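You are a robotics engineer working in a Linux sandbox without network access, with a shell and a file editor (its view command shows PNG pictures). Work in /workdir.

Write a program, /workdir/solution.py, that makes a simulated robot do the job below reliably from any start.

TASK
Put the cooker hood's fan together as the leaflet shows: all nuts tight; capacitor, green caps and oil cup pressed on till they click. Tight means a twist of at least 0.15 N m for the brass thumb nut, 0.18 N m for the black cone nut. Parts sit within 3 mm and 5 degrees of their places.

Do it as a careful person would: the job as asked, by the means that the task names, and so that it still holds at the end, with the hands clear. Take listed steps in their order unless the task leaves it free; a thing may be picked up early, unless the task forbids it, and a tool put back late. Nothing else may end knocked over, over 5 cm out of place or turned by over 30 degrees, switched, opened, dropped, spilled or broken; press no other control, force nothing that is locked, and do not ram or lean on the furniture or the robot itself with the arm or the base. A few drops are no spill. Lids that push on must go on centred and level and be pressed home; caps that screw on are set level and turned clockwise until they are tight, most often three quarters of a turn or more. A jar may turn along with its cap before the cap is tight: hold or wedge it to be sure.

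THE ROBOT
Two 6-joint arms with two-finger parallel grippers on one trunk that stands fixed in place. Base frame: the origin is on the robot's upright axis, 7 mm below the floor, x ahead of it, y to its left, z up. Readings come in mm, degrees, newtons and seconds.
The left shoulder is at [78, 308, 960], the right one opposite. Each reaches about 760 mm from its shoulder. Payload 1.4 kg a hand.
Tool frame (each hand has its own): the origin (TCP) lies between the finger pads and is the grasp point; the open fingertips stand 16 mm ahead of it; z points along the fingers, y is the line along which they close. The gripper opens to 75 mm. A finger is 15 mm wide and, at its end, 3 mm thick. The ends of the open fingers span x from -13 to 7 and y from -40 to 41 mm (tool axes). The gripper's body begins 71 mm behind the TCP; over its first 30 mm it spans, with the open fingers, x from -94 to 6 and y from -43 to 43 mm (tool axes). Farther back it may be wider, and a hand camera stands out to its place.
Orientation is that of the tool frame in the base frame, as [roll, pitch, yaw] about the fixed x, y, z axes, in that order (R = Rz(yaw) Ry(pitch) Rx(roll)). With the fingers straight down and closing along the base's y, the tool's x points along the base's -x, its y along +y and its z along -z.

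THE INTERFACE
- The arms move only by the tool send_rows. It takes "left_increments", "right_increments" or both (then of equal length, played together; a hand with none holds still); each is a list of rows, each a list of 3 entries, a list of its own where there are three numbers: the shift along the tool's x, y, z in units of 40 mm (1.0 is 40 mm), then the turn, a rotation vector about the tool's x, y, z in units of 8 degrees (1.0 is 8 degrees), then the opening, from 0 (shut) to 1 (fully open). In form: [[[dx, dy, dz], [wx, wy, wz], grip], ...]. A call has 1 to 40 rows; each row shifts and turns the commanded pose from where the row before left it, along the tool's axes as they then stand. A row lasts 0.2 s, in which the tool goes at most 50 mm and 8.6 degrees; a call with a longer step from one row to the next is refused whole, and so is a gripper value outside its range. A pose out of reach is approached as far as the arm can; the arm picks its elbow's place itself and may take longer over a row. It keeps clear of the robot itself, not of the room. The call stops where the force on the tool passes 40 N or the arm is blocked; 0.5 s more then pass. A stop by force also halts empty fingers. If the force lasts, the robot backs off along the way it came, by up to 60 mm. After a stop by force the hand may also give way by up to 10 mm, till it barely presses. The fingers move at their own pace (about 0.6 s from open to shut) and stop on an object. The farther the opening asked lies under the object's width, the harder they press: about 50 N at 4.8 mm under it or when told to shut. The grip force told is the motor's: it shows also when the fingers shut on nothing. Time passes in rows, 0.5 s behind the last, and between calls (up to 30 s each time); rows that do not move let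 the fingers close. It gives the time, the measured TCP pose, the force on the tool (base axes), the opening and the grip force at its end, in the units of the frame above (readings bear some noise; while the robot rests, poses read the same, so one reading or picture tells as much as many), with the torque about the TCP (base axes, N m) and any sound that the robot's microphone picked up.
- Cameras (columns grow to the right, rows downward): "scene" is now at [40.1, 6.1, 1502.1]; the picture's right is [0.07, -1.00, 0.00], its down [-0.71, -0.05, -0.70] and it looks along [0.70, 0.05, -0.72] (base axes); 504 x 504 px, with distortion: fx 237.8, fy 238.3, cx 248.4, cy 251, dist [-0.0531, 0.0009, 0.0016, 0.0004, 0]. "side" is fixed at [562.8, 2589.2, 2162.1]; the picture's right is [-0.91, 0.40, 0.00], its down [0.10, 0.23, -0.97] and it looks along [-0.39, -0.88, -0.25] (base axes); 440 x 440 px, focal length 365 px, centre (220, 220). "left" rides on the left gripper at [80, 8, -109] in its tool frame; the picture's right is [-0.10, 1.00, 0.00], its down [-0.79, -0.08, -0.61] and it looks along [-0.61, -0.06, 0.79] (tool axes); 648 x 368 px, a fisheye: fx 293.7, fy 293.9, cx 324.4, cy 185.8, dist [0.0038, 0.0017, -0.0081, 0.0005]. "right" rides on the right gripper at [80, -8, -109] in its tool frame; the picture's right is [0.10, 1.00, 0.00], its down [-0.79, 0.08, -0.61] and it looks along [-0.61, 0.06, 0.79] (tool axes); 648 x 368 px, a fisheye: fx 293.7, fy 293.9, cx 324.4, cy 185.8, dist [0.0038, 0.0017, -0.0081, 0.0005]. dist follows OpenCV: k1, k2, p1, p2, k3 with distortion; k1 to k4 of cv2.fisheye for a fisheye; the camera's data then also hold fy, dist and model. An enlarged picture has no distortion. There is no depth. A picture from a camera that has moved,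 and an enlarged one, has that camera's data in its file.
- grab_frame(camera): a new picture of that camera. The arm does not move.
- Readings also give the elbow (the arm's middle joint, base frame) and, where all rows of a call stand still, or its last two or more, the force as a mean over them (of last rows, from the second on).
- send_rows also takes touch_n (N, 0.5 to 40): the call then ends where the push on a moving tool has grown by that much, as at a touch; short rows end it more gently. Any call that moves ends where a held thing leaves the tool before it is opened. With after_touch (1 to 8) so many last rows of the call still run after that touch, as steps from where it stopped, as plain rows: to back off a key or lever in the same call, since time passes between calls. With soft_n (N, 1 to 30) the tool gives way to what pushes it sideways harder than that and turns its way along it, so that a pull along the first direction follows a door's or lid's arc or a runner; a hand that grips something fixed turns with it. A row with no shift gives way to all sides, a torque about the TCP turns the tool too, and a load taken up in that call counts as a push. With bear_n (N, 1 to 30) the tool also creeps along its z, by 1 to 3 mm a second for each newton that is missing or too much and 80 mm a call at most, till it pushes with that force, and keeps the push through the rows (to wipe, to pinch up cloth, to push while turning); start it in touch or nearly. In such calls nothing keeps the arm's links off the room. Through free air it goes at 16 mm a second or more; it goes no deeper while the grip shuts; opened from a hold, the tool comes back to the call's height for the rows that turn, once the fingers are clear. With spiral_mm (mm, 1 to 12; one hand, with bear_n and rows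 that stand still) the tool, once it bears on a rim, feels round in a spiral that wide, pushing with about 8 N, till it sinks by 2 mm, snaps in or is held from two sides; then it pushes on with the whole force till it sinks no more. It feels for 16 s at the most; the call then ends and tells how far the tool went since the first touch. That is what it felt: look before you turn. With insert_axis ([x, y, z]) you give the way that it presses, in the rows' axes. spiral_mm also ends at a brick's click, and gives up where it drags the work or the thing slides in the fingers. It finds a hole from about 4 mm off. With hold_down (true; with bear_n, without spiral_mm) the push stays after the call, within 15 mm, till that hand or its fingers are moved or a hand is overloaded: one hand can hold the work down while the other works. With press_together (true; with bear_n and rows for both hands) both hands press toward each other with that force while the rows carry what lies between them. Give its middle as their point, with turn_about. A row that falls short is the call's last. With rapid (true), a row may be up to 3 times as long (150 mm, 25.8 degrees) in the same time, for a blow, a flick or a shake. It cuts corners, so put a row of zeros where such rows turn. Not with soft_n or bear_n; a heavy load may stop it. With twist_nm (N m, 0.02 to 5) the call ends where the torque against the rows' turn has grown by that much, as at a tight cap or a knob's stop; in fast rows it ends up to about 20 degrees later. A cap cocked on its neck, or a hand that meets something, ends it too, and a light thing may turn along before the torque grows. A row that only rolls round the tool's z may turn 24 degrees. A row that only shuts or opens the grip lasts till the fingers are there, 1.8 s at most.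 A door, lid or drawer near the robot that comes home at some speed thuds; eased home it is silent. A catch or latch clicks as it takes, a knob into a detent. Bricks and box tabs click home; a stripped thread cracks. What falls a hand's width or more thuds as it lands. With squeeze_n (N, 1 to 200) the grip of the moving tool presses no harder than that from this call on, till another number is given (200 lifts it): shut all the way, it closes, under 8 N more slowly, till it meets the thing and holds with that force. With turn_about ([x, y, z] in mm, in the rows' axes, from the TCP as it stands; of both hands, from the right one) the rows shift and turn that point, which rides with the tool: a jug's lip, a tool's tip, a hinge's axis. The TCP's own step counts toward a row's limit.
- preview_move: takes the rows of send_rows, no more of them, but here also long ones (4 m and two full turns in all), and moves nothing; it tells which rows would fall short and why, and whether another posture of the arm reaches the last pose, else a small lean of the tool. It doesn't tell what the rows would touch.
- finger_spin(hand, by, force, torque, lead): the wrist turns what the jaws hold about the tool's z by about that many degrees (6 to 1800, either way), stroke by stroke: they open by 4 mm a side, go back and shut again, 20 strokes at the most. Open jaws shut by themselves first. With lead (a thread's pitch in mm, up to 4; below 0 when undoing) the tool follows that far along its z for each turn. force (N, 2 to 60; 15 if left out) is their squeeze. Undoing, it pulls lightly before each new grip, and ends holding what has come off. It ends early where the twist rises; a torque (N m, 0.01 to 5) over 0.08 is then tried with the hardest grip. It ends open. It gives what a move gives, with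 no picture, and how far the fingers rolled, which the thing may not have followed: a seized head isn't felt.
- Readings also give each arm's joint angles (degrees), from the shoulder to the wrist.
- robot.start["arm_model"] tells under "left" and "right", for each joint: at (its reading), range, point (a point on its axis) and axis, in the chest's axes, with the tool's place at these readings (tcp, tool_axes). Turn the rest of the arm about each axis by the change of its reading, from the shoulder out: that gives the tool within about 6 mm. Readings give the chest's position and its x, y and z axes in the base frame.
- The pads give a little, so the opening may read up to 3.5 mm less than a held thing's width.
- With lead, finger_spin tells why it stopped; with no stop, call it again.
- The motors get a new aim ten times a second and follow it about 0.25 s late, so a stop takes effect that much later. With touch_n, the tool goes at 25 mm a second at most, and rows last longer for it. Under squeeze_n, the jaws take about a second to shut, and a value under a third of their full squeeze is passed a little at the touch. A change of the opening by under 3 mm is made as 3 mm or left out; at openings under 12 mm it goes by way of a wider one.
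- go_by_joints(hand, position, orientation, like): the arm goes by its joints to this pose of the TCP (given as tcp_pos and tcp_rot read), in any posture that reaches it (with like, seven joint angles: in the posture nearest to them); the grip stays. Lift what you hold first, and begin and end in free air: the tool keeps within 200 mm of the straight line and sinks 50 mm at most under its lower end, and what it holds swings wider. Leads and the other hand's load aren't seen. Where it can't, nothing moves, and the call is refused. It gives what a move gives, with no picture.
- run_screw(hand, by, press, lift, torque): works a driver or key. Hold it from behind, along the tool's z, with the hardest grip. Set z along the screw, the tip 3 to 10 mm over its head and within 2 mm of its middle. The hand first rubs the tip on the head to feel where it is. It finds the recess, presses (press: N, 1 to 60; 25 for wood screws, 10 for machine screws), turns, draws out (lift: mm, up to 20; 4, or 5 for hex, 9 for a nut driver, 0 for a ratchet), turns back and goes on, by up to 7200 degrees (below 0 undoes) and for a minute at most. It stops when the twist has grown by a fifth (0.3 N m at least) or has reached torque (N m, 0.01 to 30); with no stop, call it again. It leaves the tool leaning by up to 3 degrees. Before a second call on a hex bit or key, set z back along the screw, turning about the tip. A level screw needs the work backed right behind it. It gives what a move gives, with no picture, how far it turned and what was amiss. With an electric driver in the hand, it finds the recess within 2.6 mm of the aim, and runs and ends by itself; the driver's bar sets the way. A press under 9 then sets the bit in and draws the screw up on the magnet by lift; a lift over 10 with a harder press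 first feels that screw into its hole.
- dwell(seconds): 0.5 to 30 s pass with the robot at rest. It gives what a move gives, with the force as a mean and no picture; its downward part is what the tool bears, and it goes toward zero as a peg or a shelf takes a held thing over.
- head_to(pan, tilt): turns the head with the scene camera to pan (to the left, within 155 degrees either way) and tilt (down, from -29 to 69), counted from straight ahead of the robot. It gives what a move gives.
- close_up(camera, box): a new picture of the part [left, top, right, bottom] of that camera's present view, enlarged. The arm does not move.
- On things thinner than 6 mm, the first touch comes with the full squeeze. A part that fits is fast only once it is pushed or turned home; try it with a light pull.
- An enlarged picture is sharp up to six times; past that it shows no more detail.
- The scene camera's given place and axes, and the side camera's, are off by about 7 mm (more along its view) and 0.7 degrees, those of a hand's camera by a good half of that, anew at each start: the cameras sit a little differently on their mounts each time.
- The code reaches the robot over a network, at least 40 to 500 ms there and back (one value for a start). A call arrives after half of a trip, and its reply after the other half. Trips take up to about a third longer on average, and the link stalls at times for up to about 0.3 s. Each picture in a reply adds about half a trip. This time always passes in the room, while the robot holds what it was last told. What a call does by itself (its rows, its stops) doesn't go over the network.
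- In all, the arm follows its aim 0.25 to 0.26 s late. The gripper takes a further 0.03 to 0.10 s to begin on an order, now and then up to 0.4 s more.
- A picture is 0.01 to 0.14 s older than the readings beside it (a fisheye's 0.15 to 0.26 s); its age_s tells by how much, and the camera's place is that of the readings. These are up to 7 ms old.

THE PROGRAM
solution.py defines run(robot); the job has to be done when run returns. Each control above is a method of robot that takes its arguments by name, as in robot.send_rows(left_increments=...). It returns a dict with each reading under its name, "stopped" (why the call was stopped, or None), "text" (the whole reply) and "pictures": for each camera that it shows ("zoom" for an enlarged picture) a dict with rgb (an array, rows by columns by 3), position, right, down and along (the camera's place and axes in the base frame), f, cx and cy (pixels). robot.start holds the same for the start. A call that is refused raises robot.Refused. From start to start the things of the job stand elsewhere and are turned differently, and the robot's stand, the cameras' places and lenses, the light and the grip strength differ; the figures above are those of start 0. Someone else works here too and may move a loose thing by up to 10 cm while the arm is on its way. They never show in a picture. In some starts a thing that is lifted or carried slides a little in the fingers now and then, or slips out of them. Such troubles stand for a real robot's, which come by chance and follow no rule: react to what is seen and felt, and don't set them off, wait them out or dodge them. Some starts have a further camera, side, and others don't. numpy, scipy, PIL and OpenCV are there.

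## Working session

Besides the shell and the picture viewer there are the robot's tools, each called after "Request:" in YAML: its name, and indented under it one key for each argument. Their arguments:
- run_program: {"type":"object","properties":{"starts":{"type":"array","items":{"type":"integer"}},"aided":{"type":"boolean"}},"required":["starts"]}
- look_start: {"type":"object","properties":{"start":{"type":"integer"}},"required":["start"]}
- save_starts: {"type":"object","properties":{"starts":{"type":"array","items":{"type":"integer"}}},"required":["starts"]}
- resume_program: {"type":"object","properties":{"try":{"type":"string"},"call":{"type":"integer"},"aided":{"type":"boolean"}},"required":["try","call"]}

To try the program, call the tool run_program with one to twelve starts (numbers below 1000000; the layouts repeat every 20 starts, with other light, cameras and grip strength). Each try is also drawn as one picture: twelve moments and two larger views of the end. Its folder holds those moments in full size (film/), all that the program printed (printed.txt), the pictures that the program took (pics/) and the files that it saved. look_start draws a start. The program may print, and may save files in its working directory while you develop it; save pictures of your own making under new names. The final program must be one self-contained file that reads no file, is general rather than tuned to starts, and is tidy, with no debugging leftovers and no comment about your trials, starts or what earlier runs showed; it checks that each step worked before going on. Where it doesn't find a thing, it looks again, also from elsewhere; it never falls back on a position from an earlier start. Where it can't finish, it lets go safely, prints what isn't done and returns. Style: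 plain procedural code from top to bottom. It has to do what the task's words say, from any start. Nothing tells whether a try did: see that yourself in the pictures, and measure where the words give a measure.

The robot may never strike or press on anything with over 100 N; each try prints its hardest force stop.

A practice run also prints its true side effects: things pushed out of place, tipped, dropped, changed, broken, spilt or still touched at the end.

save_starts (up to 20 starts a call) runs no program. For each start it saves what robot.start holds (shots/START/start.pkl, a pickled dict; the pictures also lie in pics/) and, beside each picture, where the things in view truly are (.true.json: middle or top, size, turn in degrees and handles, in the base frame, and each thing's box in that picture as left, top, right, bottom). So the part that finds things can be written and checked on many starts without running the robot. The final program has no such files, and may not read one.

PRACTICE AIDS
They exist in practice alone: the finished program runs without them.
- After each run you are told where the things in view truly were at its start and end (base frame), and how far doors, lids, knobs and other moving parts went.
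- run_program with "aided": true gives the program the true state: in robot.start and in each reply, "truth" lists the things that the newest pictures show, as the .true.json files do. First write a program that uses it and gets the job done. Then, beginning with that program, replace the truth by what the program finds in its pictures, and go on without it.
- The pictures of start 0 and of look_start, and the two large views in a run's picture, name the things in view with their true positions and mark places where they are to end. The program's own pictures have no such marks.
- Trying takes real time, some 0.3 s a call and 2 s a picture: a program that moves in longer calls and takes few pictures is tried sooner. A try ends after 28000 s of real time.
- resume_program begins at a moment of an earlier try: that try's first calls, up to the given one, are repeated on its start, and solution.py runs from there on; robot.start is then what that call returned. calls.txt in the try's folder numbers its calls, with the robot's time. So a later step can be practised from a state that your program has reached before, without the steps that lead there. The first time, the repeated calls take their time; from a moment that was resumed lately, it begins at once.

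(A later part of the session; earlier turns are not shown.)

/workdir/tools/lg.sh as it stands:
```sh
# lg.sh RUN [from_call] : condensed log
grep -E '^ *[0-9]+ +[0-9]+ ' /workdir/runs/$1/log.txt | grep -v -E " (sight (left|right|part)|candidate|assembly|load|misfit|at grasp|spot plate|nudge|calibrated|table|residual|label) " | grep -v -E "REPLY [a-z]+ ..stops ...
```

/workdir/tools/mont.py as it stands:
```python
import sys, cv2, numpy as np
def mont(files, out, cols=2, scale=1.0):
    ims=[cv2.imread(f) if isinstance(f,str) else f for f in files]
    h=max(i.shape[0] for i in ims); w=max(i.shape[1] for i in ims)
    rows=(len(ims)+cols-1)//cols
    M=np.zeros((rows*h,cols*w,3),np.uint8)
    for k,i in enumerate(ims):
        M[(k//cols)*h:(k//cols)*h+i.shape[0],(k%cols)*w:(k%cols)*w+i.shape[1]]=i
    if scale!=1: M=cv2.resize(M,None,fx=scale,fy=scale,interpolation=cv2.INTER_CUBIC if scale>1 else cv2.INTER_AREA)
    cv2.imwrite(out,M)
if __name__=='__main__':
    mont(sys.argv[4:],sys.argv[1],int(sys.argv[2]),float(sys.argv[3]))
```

View /tmp/m.jpg

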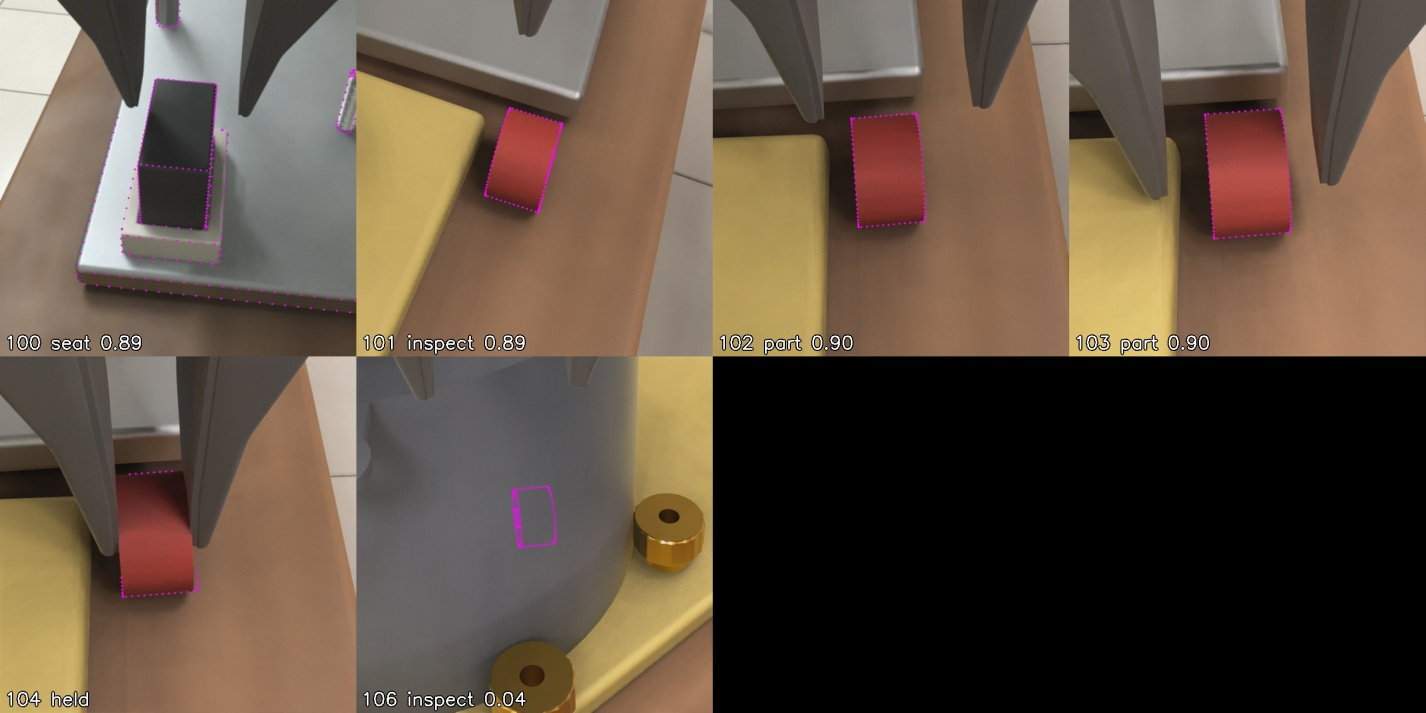

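```bash
cd /workdir && ls runs/034_start103/film; python3 -c "
import cv2;print(cv2.imread('runs/034_start103/film.png').shape, cv2.imread('runs/034_start103/film/00_0s.png').shape)"; cat src/m5_vision.py
```

```text
00_0s.png
01_22s.png
02_65s.png
03_92s.png
04_136s.png
05_182s.png
06_258s.png
07_322s.png
08_446s.png
09_553s.png
10_727s.png
11_804s.png
(1000, 1280, 3) (400, 640, 3)
# ------------------------------------------------------------------- seeing

FISHEYE_FOCAL, FISHEYE_CENTRE, FISHEYE_SIZE = 293.8, np.array([324.0, 185.0]), np.array([648, 368])


def camera_now(hand):
    return tool_now(hand) @ camera_mount(hand, ARM[hand]['calibration'])


def take_view(hand, centre, half):
    """An enlarged picture of a square of the hand camera's frame."""
    half = min(max(half, 54), 184)
    centre = np.clip(centre, half, FISHEYE_SIZE - half)
    box = [int(round(edge)) for edge in np.r_[centre - half, centre + half]]
    picture = WORLD['robot'].close_up(camera=hand, box=box)['pictures']['zoom']
    DEV['calls'] += 1  #DEV
    axes = np.array([picture['right'], picture['down'], picture['along']]).T
    q = inverse(hand, pose(axes, picture['position']) @ invert(CAMERA_MOUNT[hand]))
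    if q is not None:
        store_joints(hand, q)
    view = {'rgb': picture['rgb'], 'focal': picture['f'], 'centre': np.array([picture['cx'], picture['cy']]) - 0.5,
            'hand': hand, 'q': ARM[hand]['q'], 'camera': camera_now(hand)}
    view['free'] = free_pixels(view, tool_now(hand), ARM[hand]['width'])
    DEV['n'] += 1; view['n'] = DEV['n']; view['width'] = ARM[hand]['width']; view['tool'] = tool_now(hand)  #DEV
    pickle.dump({k: (v if k != 'rgb' else cv2.imencode('.jpg', v, [1, 96, cv2.IMWRITE_JPEG_SAMPLING_FACTOR, cv2.IMWRITE_JPEG_SAMPLING_FACTOR_444])[1]) for k, v in view.items() if k != 'free'}, open('view%03d.pkl' % DEV['n'], 'wb'))  #DEV
    return view


def photograph(hand, point, radius):
    """An enlarged picture of a ball in space."""
    seen = apply(invert(camera_now(hand)), point)
    centre = FISHEYE_CENTRE + FISHEYE_FOCAL * math.atan2(length(seen[:2]), seen[2]) * unit(seen[:2])
    return take_view(hand, centre, FISHEYE_FOCAL * math.atan(radius / length(seen)))


def project(view, points):
    seen = apply(invert(view['camera']), points)
    return seen[..., :2] / np.maximum(seen[..., 2:], 1) * view['focal'] + view['centre']


def back_project(view, pixel, height):
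    ray = view['camera'][:3, :3] @ np.r_[(pixel - view['centre']) / view['focal'], 1]
    return view['camera'][:3, 3] + ray * (height - view['camera'][2, 3]) / min(ray[2], -0.05)


def free_pixels(view, tool, width):
    """Marks what the hand's own fingers and body leave uncovered."""
    free = np.zeros(view['rgb'].shape[:2], np.uint8)
    free[2:-2, 2:-2] = 1
    border = int(view['focal'] * (0.012 if WORLD['mats'] else 0.04))
    pieces = [finger_corners(width, side)[rows] for side in (1, -1) for rows in (slice(30), slice(24, 42), slice(36, 54))]
    for corners in pieces + [box_corners(HAND_BOXES[0])]:
        hull = cv2.convexHull(project(view, apply(tool, corners)).astype(np.int32))
        cv2.fillConvexPoly(free, hull, 0)
        cv2.polylines(free, [hull], True, 0, 2 * border + 1)
    return free


def is_free(view, pixels):
    cells = np.clip(np.round(pixels).astype(int), 0, np.array(view['free'].shape[::-1]) - 1)
    return view['free'][cells[..., 1], cells[..., 0]] > 0


# Each colour's log red/green, log blue/green and log brightness, and how much each may vary.
COLOURS = {'wood': ((0.26, -0.27, 4.85), (0.05, 0.06, 0.6)), 'yellow': ((0.13, -0.51, 5.03), (0.05, 0.09, 0.5)),
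           'orange': ((0.39, -0.38, 4.97), (0.05, 0.06, 0.4)), 'grey': ((0.02, -0.04, 4.95), (0.08, 0.08, 0.7)),
           'black': ((0.0, 0.01, 4.35), (0.08, 0.08, 0.35)), 'white': ((0.04, -0.07, 5.35), (0.07, 0.07, 0.25)),
           'red': ((0.81, -0.12, 4.55), (0.15, 0.1, 0.6)), 'green': ((-0.6, -0.5, 4.65), (0.2, 0.2, 0.6)),
           'blue': ((-0.35, 0.4, 4.65), (0.2, 0.2, 0.6)), 'brass': ((0.26, -0.82, 4.45), (0.08, 0.14, 0.4)),
           'brown': ((0.44, -0.58, 4.6), (0.08, 0.1, 0.3)), 'slate': ((-0.01, 0.0, 4.4), (0.1, 0.15, 0.35))}


def colours(view):
    """The picture at half size in log colours, balanced on the table and the mats."""
    if 'colours' not in view:
        logs = np.log(cv2.resize(view['rgb'], None, fx=0.5, fy=0.5, interpolation=cv2.INTER_AREA) + np.float32(8))
        image = cv2.transform(logs, np.array([[1, -1, 0], [0, -1, 1], [1 / 3] * 3]))
        sample = image[::4, ::4][view['free'][::8, ::8] > 0]
        ground = np.array([COLOURS[name][0] for name in ('wood', 'yellow', 'orange', 'grey')])
        casts = np.array(list(itertools.product(np.arange(-0.09, 0.1, 0.03), repeat=2)))
        misses = np.linalg.norm((sample[::5, None] - ground)[None, ..., :2] - casts[:, None, None], axis=3).min(axis=2)
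        cast = casts[(np.minimum(misses, 0.06).mean(axis=1) + 0.1 * np.hypot(*casts.T)).argmin()]
        offsets = sample[:, None] - ground[:3]
        near = offsets[np.linalg.norm(offsets[..., :2] - cast, axis=2) < 0.05]
        view['colours'] = image - np.float32(np.median(near, axis=0) if len(near) > 150 else np.r_[cast, 0])
        view['cast'] = cast  #DEV
    return view['colours']


def likeness(view, colour):
    """How much each free pixel of the half-size picture is of this colour."""
    middle, sigma = np.float32(COLOURS[colour])
    misses = cv2.transform(np.square((colours(view) - middle) / sigma), np.ones((1, 3)))
    return np.exp(-0.5 * misses) * view['free'][::2, ::2]


def gradients(view):
    if 'gradients' not in view:
        image = 20 * np.sqrt(cv2.GaussianBlur(view['rgb'].astype(np.float32), (0, 0), 0.9) + 10)
        view['gradients'] = [cv2.Sobel(image, -1, 1, 0, scale=0.125), cv2.Sobel(image, -1, 0, 1, scale=0.125)]
    return view['gradients']


def edge_maps(view):
    """Edge strength in each of eight directions, at a quarter of the picture's size."""
    if 'edge_maps' not in view:
        gx, gy = gradients(view)
        xx, yy, xy = [cv2.pyrDown(cv2.transform(product, np.ones((1, 3)))) for product in (gx * gx, gy * gy, gx * gy)]
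        view['edge_maps'] = []
        for angle in np.arange(8) * math.pi / 8:
            c, s = math.cos(angle), math.sin(angle)
            power = xx * (c * c) + yy * (s * s) + xy * (2 * c * s)
            strength = power / (power + 8) * np.square(np.square(power / (xx + yy + 1e-6)))
            coarse = cv2.dilate(strength, np.ones((3, 3), np.uint8))[::2, ::2]
            view['edge_maps'].append(cv2.GaussianBlur(coarse, (0, 0), 0.7))
    return view['edge_maps']


def hidden_by(shape, frame, points, eye):
    """Which points this solid hides from the eye."""
    back = np.linalg.inv(frame)
    points, eye = apply(back, points), apply(back, eye)
    far = np.linalg.norm(eye - points, axis=1, keepdims=True)
    rays = (eye - points) / far
    near = np.linalg.norm(np.cross(shape['centre'] - points, rays), axis=1) < shape['size']
    p, d, far = points[near], rays[near], far[near]
    level = shape['cones'][:, 3] == shape['cones'][:, 5]
    with np.errstate(all='ignore'):
        x, y, r0, z0, r1, _ = shape['cones'][level].T
        t = (z0 - p[:, 2:]) / d[:, 2:]
        r = np.hypot(p[:, :1] + t * d[:, :1] - x, p[:, 1:2] + t * d[:, 1:2] - y)
        hit = ((t > 0.6) & (t < far) & ((r - r0) * (r - r1) < 0)).any(axis=1)
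        x, y, r0, z0, r1, z1 = shape['cones'][~level].T
        slope = (r1 - r0) / (z1 - z0)
        x, y, r = p[:, :1] - x, p[:, 1:2] - y, r0 + slope * (p[:, 2:] - z0) - 0.02
        a = d[:, :1] ** 2 + d[:, 1:2] ** 2 - (slope * d[:, 2:]) ** 2
        b = x * d[:, :1] + y * d[:, 1:2] - r * slope * d[:, 2:]
        root = np.sqrt(b * b - a * (x * x + y * y - r * r))
        for t in ((root - b) / a, (-root - b) / a):
            z = p[:, 2:] + t * d[:, 2:]
            hit |= ((t > 0.6) & (t < far) & ((z - z0) * (z - z1) < 0)).any(axis=1)
        for low, high, turn in shape['blocks']:
            t0, t1 = (low + 0.02 - p @ turn) / (d @ turn), (high - 0.02 - p @ turn) / (d @ turn)
            enter, leave = np.minimum(t0, t1).max(axis=1), np.maximum(t0, t1).min(axis=1)
            hit |= (leave > enter) & (leave > 0.6) & (enter < far[:, 0])
    near[near] = hit
    return near


def edges_of(shape, frame, eye):
    """Points and tangents of a solid's creases and of its silhouette from the eye."""
    eye = apply(np.linalg.inv(frame), eye)
    x, y, radius, z, slope, rise = shape['walls'].T
    cosine = (radius + slope * (eye[2] - z)) / (np.hypot(eye[0] - x, eye[1] - y) + 1e-6)
    points, tangents = [shape['creases']], [shape['tangents']]
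    for side in (1, -1):
        angle = np.arctan2(eye[1] - y, eye[0] - x) + side * np.arccos(np.clip(cosine, -1, 1))
        c, s, real = np.cos(angle), np.sin(angle), np.abs(cosine) < 1
        points.append(np.c_[x + radius * c, y + radius * s, z][real])
        tangents.append(np.c_[slope * c * rise, slope * s * rise, rise][real])
    return apply(frame, np.vstack(points)), np.vstack(tangents) @ frame[:3, :3].T


def outline(view, model, frame, blockers=()):
    """The visible edges of a model (shapes with their poses in it): points, pixels, normals, lengths."""
    eye = view['camera'][:3, 3]
    solids = [(shape, frame @ seat) for shape, seat in model]
    points, tangents = map(np.vstack, zip(*[edges_of(shape, at, eye) for shape, at in solids]))
    shown = np.flatnonzero(is_free(view, project(view, points)))
    for shape, at in list(blockers) + solids[::-1]:
        shown = shown[~hidden_by(shape, at, points[shown], eye)]
    points, pixels = points[shown], project(view, points[shown])
    along = project(view, points + 0.01 * tangents[shown]) - pixels
    lengths = np.linalg.norm(along, axis=1) + 1e-9
    return points, pixels, along[:, ::-1] * (1, -1) / lengths[:, None], 100 * lengths


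def edges_across(view, pixels, normals, reach):
    """Offsets and strengths of the picture's edges along each normal."""
    steps = np.arange(-reach - 1, reach + 2)
    where = (pixels[:, None] + steps[:, None] * normals[:, None]).astype(np.float32)
    gx, gy = [cv2.remap(gradient, where, None, cv2.INTER_LINEAR) for gradient in gradients(view)]
    power = np.square(gx * normals[:, None, :1] + gy * normals[:, None, 1:]).sum(axis=2)
    strength = power / (power + 4) * (power / ((gx * gx + gy * gy).sum(axis=2) + 1e-6)) ** 4
    size = np.sqrt(power)
    a, b, c = size[:, :-2], size[:, 1:-1], size[:, 2:]
    offsets = steps[1:-1] + np.clip(0.5 * (a - c) / np.minimum(a - 2 * b + c, -1e-6), -0.5, 0.5)
    return offsets, np.where((b >= a) & (b > c), strength[:, 1:-1], 0)


def pixel_rates(view, points):
    """How each point's pixel moves with the point."""
    axes = view['camera'][:3, :3].T
    seen = apply(invert(view['camera']), points)[..., None]
    return (axes[:2] - seen[..., :2, :] / seen[..., 2:, :] * axes[2]) * view['focal'] / seen[..., 2:, :]


def align(view, model, frame, doubt, blockers=()):
    """Slides the model's outline over the picture to where it matches best."""
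    points, pixels, normals, lengths = outline(view, model, frame, blockers)
    if len(points) < 10:
        return frame, 0.0
    rates = pixel_rates(view, points.mean(axis=0))
    scatter = rates @ doubt[:3, :3] @ rates.T + 4 * np.eye(2)
    reach = min(45, 1 + int(0.6 * math.sqrt(scatter.diagonal().max())))
    maps = [np.pad(strength, reach + 1) for strength in edge_maps(view)]
    votes = np.zeros((2 * reach + 1, 2 * reach + 1), np.float32)
    bins = np.round(np.arctan2(normals[:, 1], normals[:, 0]) * 8 / math.pi).astype(int) % 8
    for (x, y), direction in zip((np.round(pixels / 4).astype(int) + 1).tolist(), bins.tolist()):
        votes += maps[direction][y:y + 2 * reach + 1, x:x + 2 * reach + 1]
    shifts = 4.0 * (np.indices(votes.shape)[::-1].reshape(2, -1).T - reach)
    scores = votes.ravel() / len(points) - 0.008 * (shifts @ np.linalg.inv(scatter) * shifts).sum(axis=1)
    best = shifts[scores.argmax()]
    return shifted(frame, doubt[:3, :3] @ rates.T @ np.linalg.solve(scatter, best)), scores.max()


def fit(view, model, expected, doubt, blockers=(), start=None, widths=(4, 2.5, 1.5, 1.0)):
    """Fits a model's pose to the picture's edges, given the expected pose and its covariance.

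    The result's score is the share of the model's edges that the picture shows.
    """
    frame = align(view, model, expected, doubt, blockers)[0] if start is None else start
    middle = pose(np.eye(3), model[0][0]['centre'])
    trust = np.linalg.inv(doubt)
    for width in widths:
        points, pixels, normals, lengths = outline(view, model, frame, blockers)
        if len(points) < 10:
            return {'pose': expected, 'doubt': doubt, 'score': 0.0, 'support': 0.0}
        local = apply(invert(frame), points)
        offsets, strengths = edges_across(view, pixels, normals, int(3 * width) + 1)
        lengths = np.minimum(lengths, 15)
        for _ in range(4):
            points, pivot = apply(frame, local), (frame @ middle)[:3, 3]
            misses = offsets - ((project(view, points) - pixels) * normals).sum(axis=1, keepdims=True)
            odds = strengths * np.exp(-0.5 * np.square(misses / width))
            total = odds.sum(axis=1)
            weights = total / (total + 0.25) * lengths / max(15, lengths.sum() / 80) / width
            slopes = np.einsum('ni,nij->nj', normals, pixel_rates(view, points))
            slopes = np.c_[slopes, np.radians(np.cross(points - pivot, slopes))]
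            firmness = slopes.T @ (slopes * weights[:, None]) + trust
            pull = slopes.T @ (weights * (odds * misses).sum(axis=1) / (total + 1e-9))
            step = np.linalg.solve(firmness, pull + trust @ difference(expected @ middle, frame @ middle))
            frame = shifted(turned_about(frame, pivot, rotation_of(step[3:])), step[:3])
    found = (strengths * np.exp(-0.5 * np.square(misses / 1.5))).max(axis=1)
    return {'pose': frame, 'doubt': np.linalg.inv(firmness), 'score': found @ lengths / lengths.sum(),
            'support': (found - 0.25) @ lengths}


def model_of(kind):
    return [(SHAPES[kind], np.eye(4))]


def blockers_for(hand, *but):
    """The solids that may stand between this hand's camera and what it looks at."""
    solids = [(SHAPES[thing['kind']], pose_of(thing)) for thing in things(*but)]
    load = load_of(hand)
    return solids + ([(load[0], tool_now(hand) @ load[1])] if load else [])


def viewpoints(hand, point, nearest, farthest, count, askew=10):
    """Random postures from which the hand's camera has a point in its open field."""
    random = WORLD['random']
    back = invert(camera_mount(hand, ARM[hand]['calibration']))
    bearing = heading(point - shoulder(hand))
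    found = []
    for _ in range(60 * count):
        gaze = (rot_z(bearing + random.uniform(-60, 60)) @ rot_y(180 - random.uniform(12, 62))
                @ rot_z(90 + random.uniform(-2, 2) * askew))
        axes = gaze @ rot_x(-random.uniform(4, 20)) @ rot_y(random.uniform(-askew, askew))
        q = joints_for(hand, pose(axes, point - gaze[:, 2] * random.uniform(nearest, farthest)) @ back, 3)
        if q is not None:
            found.append(q)
        if len(found) == count:
            break
    return found
def show(view, label, *items):  #DEV
    image = view['rgb'][..., ::-1].copy()  #DEV
    for model, frame, *rest in items:  #DEV
        for u in outline(view, model, frame, *rest)[1]: cv2.circle(image, tuple(np.round(u * 8).astype(int)), 10, (255, 0, 255), -1, cv2.LINE_AA, 3)  #DEV
    image = image[::-1, ::-1].copy()  #DEV
    for colour, thick in (((0, 0, 0), 6), ((255, 255, 255), 2)): cv2.putText(image, '%d %s' % (view['n'], label), (8, 634), 0, 1.1, colour, thick)  #DEV
    if DEV['save']: cv2.imwrite('v%03d.jpg' % view['n'], image)  #DEV
    return image  #DEV
```

```bash
cd /workdir && python3 tools/mont.py /tmp/m.jpg 2 1 runs/034_start103/film/0[6789]*.png; python3 tools/mont.py /tmp/m2.jpg 4 0.5 runs/034_start103/v{110,111,112,113,114,144,145,146}.jpg
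```

```text
(no output)
```

View /tmp/m.jpg

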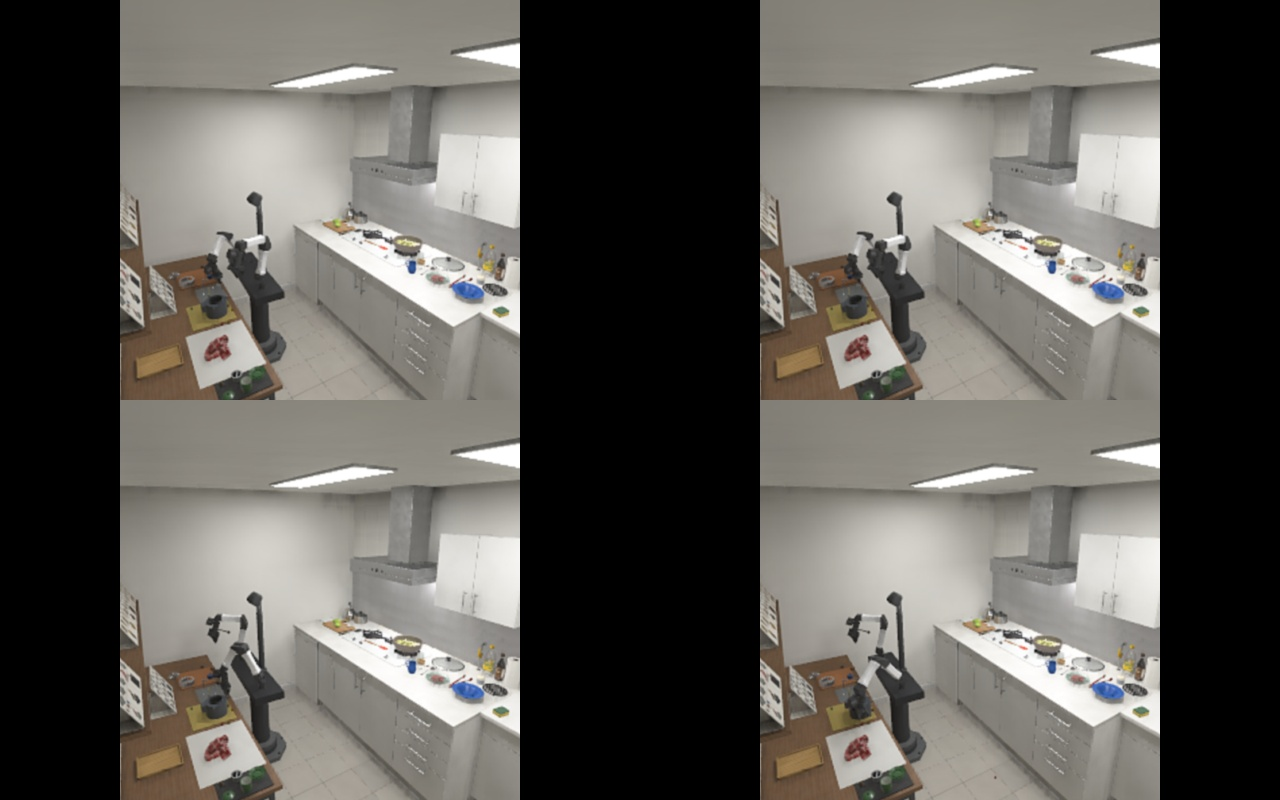

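View /tmp/m2.jpg

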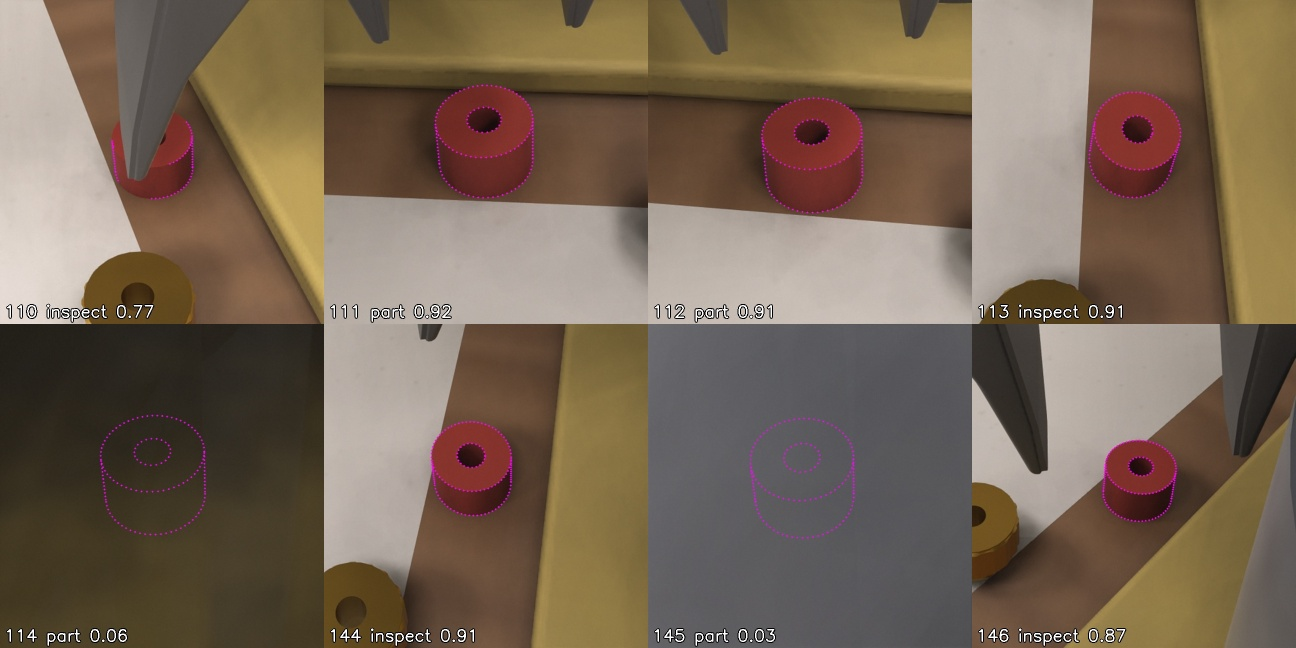

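```bash
cd /workdir && python3 tools/mont.py /tmp/m.jpg 4 0.55 runs/034_start114/v{410,414}.jpg runs/034_start105/v{440,444}.jpg runs/034_start113/v{340,366,373}.jpg runs/034_start101/v295.jpg; sh tools/lg.sh 034_start113 1259 1345 | cut -c1-130; sh tools/lg.sh 034_start105 1614 1800 | cut -c1-130
```

```text
1259 SEAT green cap 362 0.87 [-94.09 34.35 120.53] 0.14
1259 STATE 13 cpu 133.36
1259 ==== STEP 14 green cap
1261 inspect green cap left 363 0.55 89.38 [1.53 0.08 -0.98]
1261 PLAN green cap None {'left': 8, 'right': 8} 135.52
1261 NO REGRASP green cap {'left': 0, 'right': 0}
1263 inspect green cap left 364 0.77 90.07 [-0.23 1.69 1.09]
1263 PLAN green cap None {'left': 8, 'right': 8} 138.62
1263 NO REGRASP green cap {'left': 0, 'right': 0}
1265 inspect green cap left 365 0.63 89.68 [0.22 -0.86 -0.44]
1265 PLAN green cap None {'left': 8, 'right': 8} 141.56
1265 NO REGRASP green cap {'left': 0, 'right': 0}
1267 inspect green cap left 366 0.5 89.93 [-0.4 0.57 0.28]
1275 inspect green cap left 370 0.91 90.18 [-1.07 -0.29 1.08]
1275 PLAN green cap None {'left': 8, 'right': 8} 146.77
1275 NO REGRASP green cap {'left': 0, 'right': 0}
1277 inspect green cap left 371 0.54 89.93 [1.37 1.97 -0.43]
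1277 PLAN green cap None {'left': 8, 'right': 8} 149.72
1277 NO REGRASP green cap {'left': 0, 'right': 0}
1279 inspect green cap left 372 0.53 89.81 [0.18 -0.6 -0.01]
1279 PLAN green cap None {'left': 8, 'right': 8} 152.82
1279 NO REGRASP green cap {'left': 0, 'right': 0}
1281 inspect green cap left 373 0.49 89.89 [-0.23 -1.43 0.37]
1335 inspect green cap left 399 0.6 89.68 [1.1 -2.17 -1.85]
1335 PLAN green cap None {'left': 8, 'right': 8} 159.23
1335 PICK left green cap (15, -108, 0) [564.39 83.35 748.76]
1614 SEAT grease guard 439 0.75 [0.17 1.7 125.71] 0.13
1614 STATE 15 cpu 155.03
1614 ==== STEP 16 oil cup
1616 inspect oil cup right 440 0.48 13.31 [2.08 -0. -0.12]
1624 inspect oil cup right 444 0.34 92.16 [-2.55 -1.37 -2.54]
1632 inspect oil cup right 448 0.35 20.95 [-1.07 -0.64 0.93]
1640 inspect oil cup right 452 0.25 91.08 [-1.01 2.51 -1.53]
1648 inspect oil cup right 456 0.3 4.24 [1.64 -0.65 -1.57]
1656 inspect oil cup right 460 0.34 87.02 [1.38 -2.48 -3.79]
1664 inspect oil cup right 464 0.33 21.24 [-4.74 -1.87 3.91]
1672 inspect oil cup right 468 0.31 20.14 [-5.09 -1.74 6.48]
1680 inspect oil cup right 472 0.77 13.46 [0.13 0.98 0.55]
1680 PLAN oil cup (20, 'right', (180, 24, 0), 120) {'left': 4, 'right': 17} 171.34
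1680 PICK right oil cup (180, 24, 0) [503.21 -403.39 750.05]
1693 closed oil cup 44.6 46
1695 STATE held1695 cpu 171.64
1707 lined up 0 2.53 [-1.06 2.2 -2.38 2.14 2.83 -0.01]
1712 lined up 1 0.54 [0.26 -0.38 -4.27 0.99 2.9 -0.01]
1714 LANDED oil cup 481 [6.76 -2.28 0.01 1.4 2.49 -0.02] [-1.4 -2. 4.6]
1725 lined up 0 2.29 [-0.66 2.39 -5.4 2.53 2.95 -0.01]
1731 lined up 1 0.33 [0.78 0.52 -4.13 2.1 2.53 -0.01]
1733 LANDED oil cup 486 [5.3 -1.53 -0.17 2.38 2.27 -0.02] [-0.1 0.5 4.1]
1744 lined up 0 1.12 [-0.9 0.22 -3.12 2.28 2.5 -0.01]
1747 lined up 1 0.15 [-0.04 -0.56 -3.1 2.09 2.29 -0.01]
1749 LANDED oil cup 491 [5.83 -3.01 -0.01 2.21 2.13 -0.02] [0.9 0.6 9.6]
1760 lined up 0 1.54 [-1.01 0.91 -3.09 2.57 3.04 -0.01]
1762 lined up 1 0.45 [0.37 0.96 -2.8 2.5 2.69 -0.01]
1764 LANDED oil cup 496 [6.24 -2.44 -0.03 2.66 2.56 -0.02] [-1.4 -1.1 9.5]
1775 lined up 0 0.63 [-0.1 -0.87 -2.64 2.37 3.04 -0.01]
1781 lined up 1 0.48 [-0.79 -0.51 -4.2 1.78 3.86 -0.01]
1783 LANDED oil cup 501 [5.7 -1.91 0.35 2.17 3.49 -0.02] [-1.1 -2.6 4.3]
1794 lined up 0 2.27 [-0.63 2.38 -1.37 1.93 4.09 -0.01]
1796 lined up 1 0.34 [-0.21 0.27 -3.81 1.04 4.27 -0. ]
1798 LANDED oil cup 506 [6.4 -1.72 0.37 1.33 3.82 -0.02] [-0.2 -0.8 4.7]
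1799 SET DOWN right [428.24 -271.16 752.35] 0.0
```

View /tmp/m.jpg

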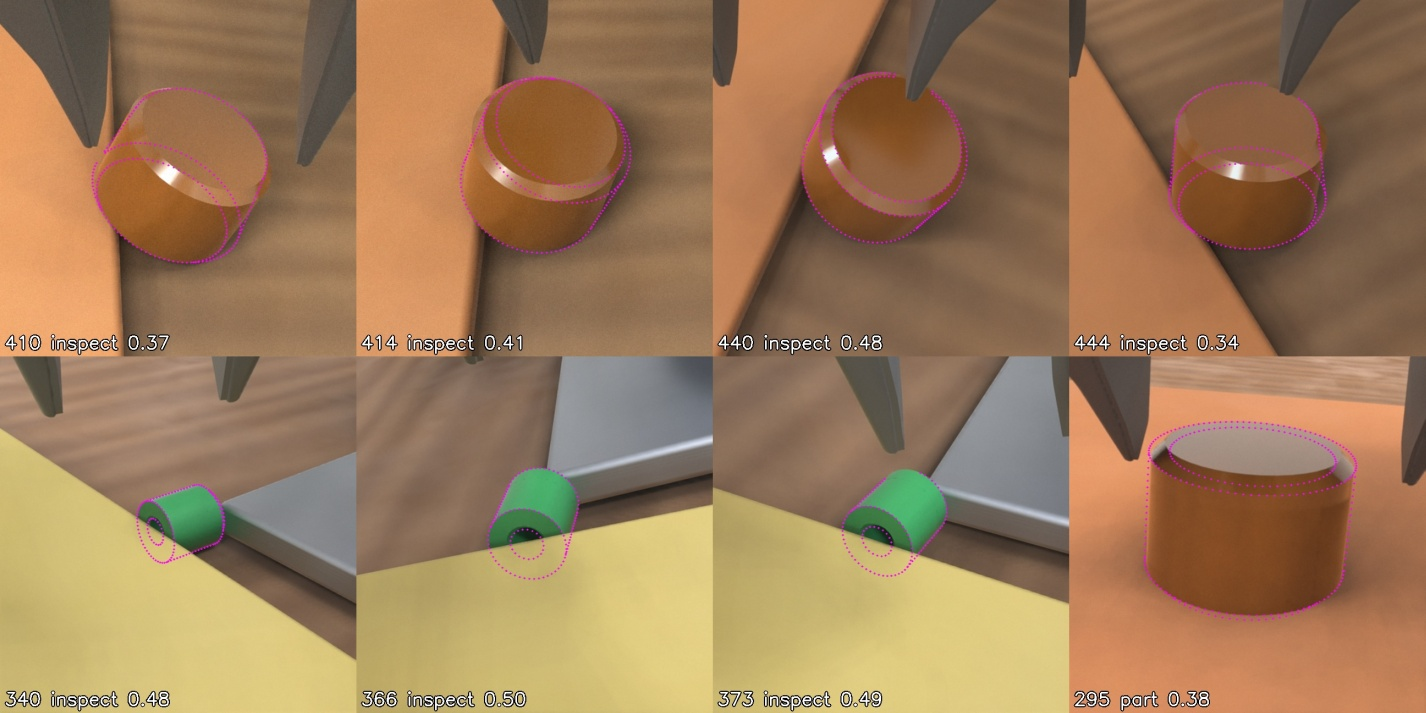

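```bash
cd /workdir && python3 tools/mont.py /tmp/m.jpg 3 0.7 runs/034_start105/v{439,480,481,490,491}.jpg runs/034_start101/v303.jpg; sh tools/lg.sh 034_start100 219 640 | cut -c1-110 | grep -v "lined up [012]"; sh tools/lg.sh 034_start105 1416 1614 | cut -c1-110 | grep -v "lined up"
```

```text
219 SEAT rubber mount 77 0.91 [0.46 61.62 12.14] 0.38
219 STATE 1 cpu 33.75
219 ==== STEP 2 rubber mount
221 inspect rubber mount left 78 0.91 0.31 [-0.19 0.89 -0.78]
221 PLAN rubber mount (11, 'left', (0, 6, 0), 60) {'left': 0, 'right': 6} 35.56
221 PICK left rubber mount (0, 6, 0) [353.48 227.47 733.01]
232 closed rubber mount 18.5 20
234 STATE held234 cpu 35.84
254 LANDED rubber mount 88 [0.89 -0.84 4.22 -0.25 -0.8 -0. ] [-2.8 2.4 4.4]
256 bear 5 [-1. 1.4 9.4] [2.7 -0.34 15.78 -0.06 -0.48 -0. ] 18.0
261 SEAT rubber mount 90 0.3 [-52.12 -31.2 22.92] 9.41
261 NOT SECURED rubber mount
271 inspect rubber mount left 95 0.93 0.3 [2. 2.45 -0.07]
271 PLAN rubber mount (7, 'left', (315, 12, 0), -255) {'left': 5, 'right': 21} 38.78
271 PICK left rubber mount (315, 12, 0) [406.13 349.74 743.03]
282 closed rubber mount 18.0 20
284 STATE held284 cpu 39.02
304 LANDED rubber mount 105 [0.61 -0.78 0.49 -5.99 -14.22 0. ] [-2.3 0.7 5.2]
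320 LANDED rubber mount 110 [1.89 -1.07 7.17 0.5 -0.09 -0. ] [-0.1 0.6 2.1]
322 bear 5 [1.8 -0.7 7.5] [2.02 -2.35 25.06 0.38 0.06 -0. ] 18.5
327 SEAT rubber mount 112 0.91 [-52.68 -32.17 10.86] 0.53
327 STATE 2 cpu 40.58
327 ==== STEP 3 rubber mount
329 inspect rubber mount left 113 0.93 0.18 [-2.89 0.85 -4.98]
329 PLAN rubber mount (3, 'left', (45, 12, 0), -45) {'left': 2, 'right': 0} 42.32
329 PICK left rubber mount (45, 12, 0) [444.56 96.87 745.77]
339 closed rubber mount 19.0 20
341 STATE held341 cpu 42.56
360 LANDED rubber mount 122 [3.07 -2.77 1.86 -0.41 -0.32 0. ] [-2.9 2.1 4.8]
370 LANDED rubber mount 126 [2.84 -1.48 2. 0.48 0.15 -0. ] [-1.7 0.2 4.6]
391 lined up 3 0.57 [-0.01 0.43 -2.64 1.48 1.09 0. ]
393 LANDED rubber mount 133 [4.87 -3.85 2.39 0.59 0.3 -0. ] [-3. 1.9 4.7]
416 LANDED rubber mount 139 [3.2 -0.52 2.5 0.66 -0.25 -0. ] [0.4 -0.2 4.8]
431 LANDED rubber mount 144 [3.27 -4.55 2.33 -0.21 0.13 0. ] [-1. 3. 5.8]
448 LANDED rubber mount 149 [3.39 -0.79 2.13 0.98 2.39 0. ] [-1.1 1.4 4. ]
449 SET DOWN left [402.49 308.35 742.55] 0.0
459 inspect rubber mount left 152 0.95 0.36 [-0.47 0.49 -0.59]
459 PLAN rubber mount (2, 'left', (0, 12, 0), 0) {'left': 1, 'right': 0} 48.19
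459 PICK left rubber mount (0, 12, 0) [391.99 308.47 743.34]
470 closed rubber mount 18.2 20
472 STATE held472 cpu 48.44
497 lined up 3 0.11 [-1.77 1.24 -5.49 4.93 2.47 -0.06]
499 LANDED rubber mount 163 [3.65 -2.83 2.18 4.59 1.67 -0.04] [0.9 0.1 4.5]
524 lined up 3 1.73 [0.44 1.97 -3.86 4.03 3.87 -0.03]
526 LANDED rubber mount 170 [5.21 -1.2 2.61 3.37 3.03 -0.02] [-1. 1.4 3.9]
540 LANDED rubber mount 175 [3.26 -2.31 2.56 1.33 1.3 -0.01] [0.1 -0.1 6.6]
564 lined up 3 1.1 [-0.34 1.66 -3.21 2.38 2.81 0. ]
566 LANDED rubber mount 182 [5.39 -2.97 3.02 1.61 1.9 0. ] [-2. 2.9 3.9]
584 LANDED rubber mount 187 [2.41 -3.41 2.91 1.29 1.47 -0. ] [-0.5 1.4 7. ]
595 LANDED rubber mount 191 [4.03 -1.02 2.69 2.5 1.53 -0.01] [0.6 0.8 5. ]
596 SET DOWN left [402.49 308.35 742.55] 0.0
607 inspect rubber mount left 194 0.88 0.27 [-0.21 -1.12 -0.3 ]
607 PLAN rubber mount (2, 'left', (0, 12, 0), 0) {'left': 1, 'right': 0} 54.66
607 PICK left rubber mount (0, 12, 0) [395.65 308.99 742.81]
614 closed rubber mount 18.2 20
616 STATE held616 cpu 54.87
628 Traceback (most recent call last):
1416 SEAT green cap 384 0.85 [0.2 -100.04 120.31] 0.42
1416 STATE 14 cpu 140.53
1416 ==== STEP 15 grease guard
1419 inspect grease guard right 385 0.63 8.02 [1.29 2.32 0.83]
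1419 PLAN grease guard (37, 'right', (180, 48, 0), 120) {'left': 0, 'right': 6} 141.9
1419 PICK right grease guard (180, 48, 0) [666.24 -327.65 750.58]
1430 closed grease guard 34.5 36
1432 weight 0.35 [-0.13 0.49 -1.81 -0.02 -0.07 0.07] [0. -0.42 -0.26 -0.71 0.11 -0.01]
1432 STATE held1432 cpu 142.22
1452 LANDED grease guard 394 [3.48 -3.8 -0.83 0.84 0.91 -0.01] [-1.1 -2.5 2.4]
1471 LANDED grease guard 399 [4.46 -3.75 -1.36 1.18 1.5 -0.02] [-1.3 -2.3 4. ]
1484 LANDED grease guard 403 [2.04 -3.85 -1.28 1.27 1.23 -0.02] [-0.3 -1.4 4.1]
1499 LANDED grease guard 408 [7.02 -4.14 -1.33 1.46 0.98 -0.01] [-1.3 -0.4 2.6]
1514 LANDED grease guard 413 [3.09 -4.56 -1.6 1.49 1.62 -0.02] [-0.3 -1. 3.9]
1532 LANDED grease guard 418 [7.08 -4.81 -1.13 1.03 1.38 -0.01] [-0.4 -1.4 2.5]
1533 SET DOWN right [416.47 -197.09 752.35] 0.0
1544 inspect grease guard right 421 0.6 0.19 [0.37 -1.54 -1.84]
1544 PLAN grease guard (18, 'right', (45, 24, 0), 255) {'left': 0, 'right': 6} 151.26
1544 PICK right grease guard (45, 24, 0) [392.76 -198.28 752.44]
1555 closed grease guard 34.7 36
1557 weight 1.82 [-0.61 0.46 -0.9 -0.68 0.01 0.01] [0. -0.23 -0.18 -0.28 -0.07 -0. ]
1557 STATE held1557 cpu 151.58
1576 LANDED grease guard 430 [8.58 -4.43 -1.65 1.85 2.55 -0.02] [-2.5 -3.3 3.1]
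1607 LANDED grease guard 437 [0.9 0.19 4.64 2.6 2.86 -0.03] [2. -2.6 1. ]
1609 bear 5 [2.4 -1.6 8.2] [0.37 0.77 7.61 0.45 1.6 -0.01] 34.7
1614 SEAT grease guard 439 0.75 [0.17 1.7 125.71] 0.13
1614 STATE 15 cpu 155.03
1614 ==== STEP 16 oil cup
```

View /tmp/m.jpg

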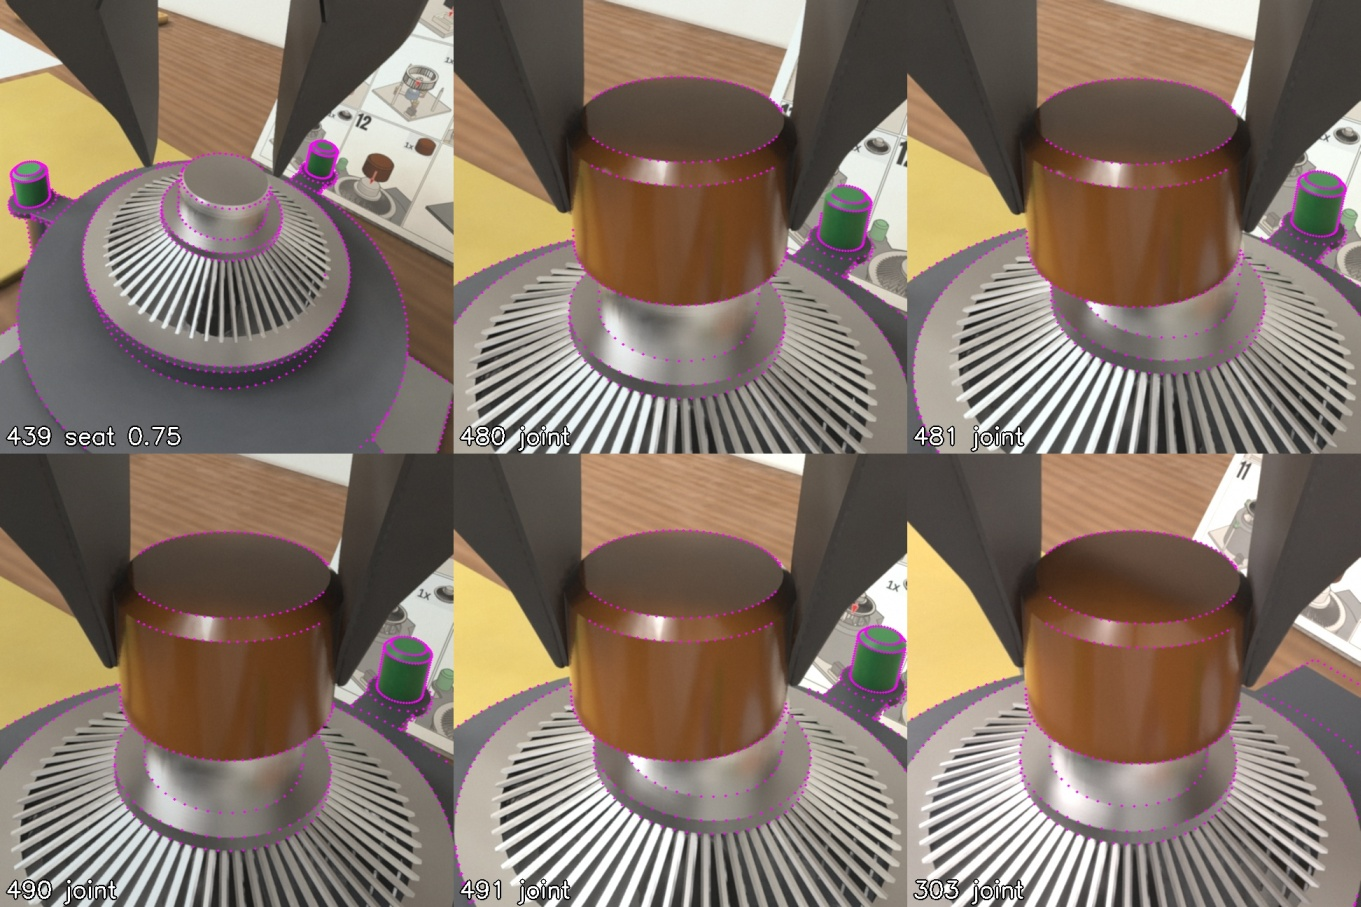

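```bash
cd /workdir && python3 tools/mont.py /tmp/m2.jpg 3 0.7 runs/034_start100/v{087,088,090,121,122,126}.jpg;  grep -E "^ *[0-9]+ +(35[0-9]|36[0-9]|370) " runs/034_start100/log.txt | sed -E 's/ +/ /g' | cut -c1-150
```

```text
 541 350 nudge [ 0. 0. 0. 0.12 -0.19 0. ] [ 0.01 0.05 -0.08 -0. -0.22 -0. ]
 542 351 nudge [0. 0. 0. 0.19 0.06 0. ] [ 0.01 -0.01 -0.02 0.29 0.11 -0. ]
 542 352 assembly 120 0.75 [-0.12 -0.19 0.36 0.04 -0.02 -0.03]
 542 352 load 120 0.85 [-0.05 -0.01 0.07 0.02 0.01 -0. ]
 542 352 lined up 0 0.55 [-0.86 0.51 -3.95 0.09 0.5 -0. ]
 544 353 nudge [ 0. 0. 0. -0.12 -0.04 0. ] [ 0.09 0.22 -0.29 -0.14 0.06 0.05]
 545 354 nudge [0. 0. 0. 0.25 0.16 0. ] [-0.2 -0.06 0.07 0.2 0.06 -0. ]
 546 355 nudge [ 0. 0. 0. -0. -0.45 0. ] [ 0.18 -0.07 0.2 -0.11 -0.35 -0.01]
 547 356 nudge [ 0. 0. 0. -0.05 0.38 0. ] [-0.01 -0. -0.06 0.06 0.51 0.01]
 548 357 nudge [ 0. 0. 0. -0.06 -0.16 0. ] [-0.11 -0.04 0.1 -0.18 -0.23 0. ]
 548 358 assembly 121 0.73 [ 0.12 0.27 0.14 0.03 -0.01 0.02]
 548 358 load 121 0.86 [-0.01 -0.02 0.01 0.03 -0.03 -0.01]
 548 358 lined up 1 0.21 [-1.3 0.76 -3.94 0.25 0.54 -0. ]
 551 360 assembly 122 0.8 [-0.69 -0.57 -1.03 0.08 0.07 -0.18]
 551 360 load 122 0.83 [-0.03 0.01 0.01 -0.03 -0.05 0.01]
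 551 360 LANDED rubber mount 122 [ 3.07 -2.77 1.86 -0.41 -0.32 0. ] [-2.9 2.1 4.8]
 553 362 assembly 123 0.75 [-0.16 -0.02 0.09 -0.01 -0.03 -0.03]
 553 362 load 123 0.84 [-0.04 -0.04 0.11 -0.04 -0.04 0.01]
 553 363 assembly 124 0.72 [ 0.52 -0.46 0.32 -0.07 -0.07 -0.04]
 553 363 load 124 0.83 [-0.02 0.01 0.03 0.02 -0.01 -0. ]
 556 365 nudge [ 0. 0.27 0. 0.89 -0.14 0. ] [-0. -0.01 0.51 0.12 -0.27 -0. ]
 557 366 nudge [0. 0. 0. 0.35 0.11 0. ] [-0.02 0.01 -0. 0.11 0.08 0.01]
 558 367 nudge [ 0. 0. 0. 0.25 -0.04 0. ] [ 0.03 -0.05 0.08 0.15 0.04 -0.01]
 558 368 assembly 125 0.79 [-0.15 -0.25 0.62 0.06 -0.04 0.06]
 558 368 load 125 0.8 [ 0.05 -0.02 -0.13 0.08 -0.11 -0.02]
 558 368 lined up 0 0.3 [-1.28 1.91 -3.34 1.21 0.87 -0. ]
 561 370 assembly 126 0.77 [ 0.05 0.94 -0.88 0.1 0.13 0.05]
 561 370 load 126 0.86 [-0.07 0. 0.08 -0.06 0.07 0.01]
 561 370 LANDED rubber mount 126 [ 2.84 -1.48 2. 0.48 0.15 -0. ] [-1.7 0.2 4.6]
```

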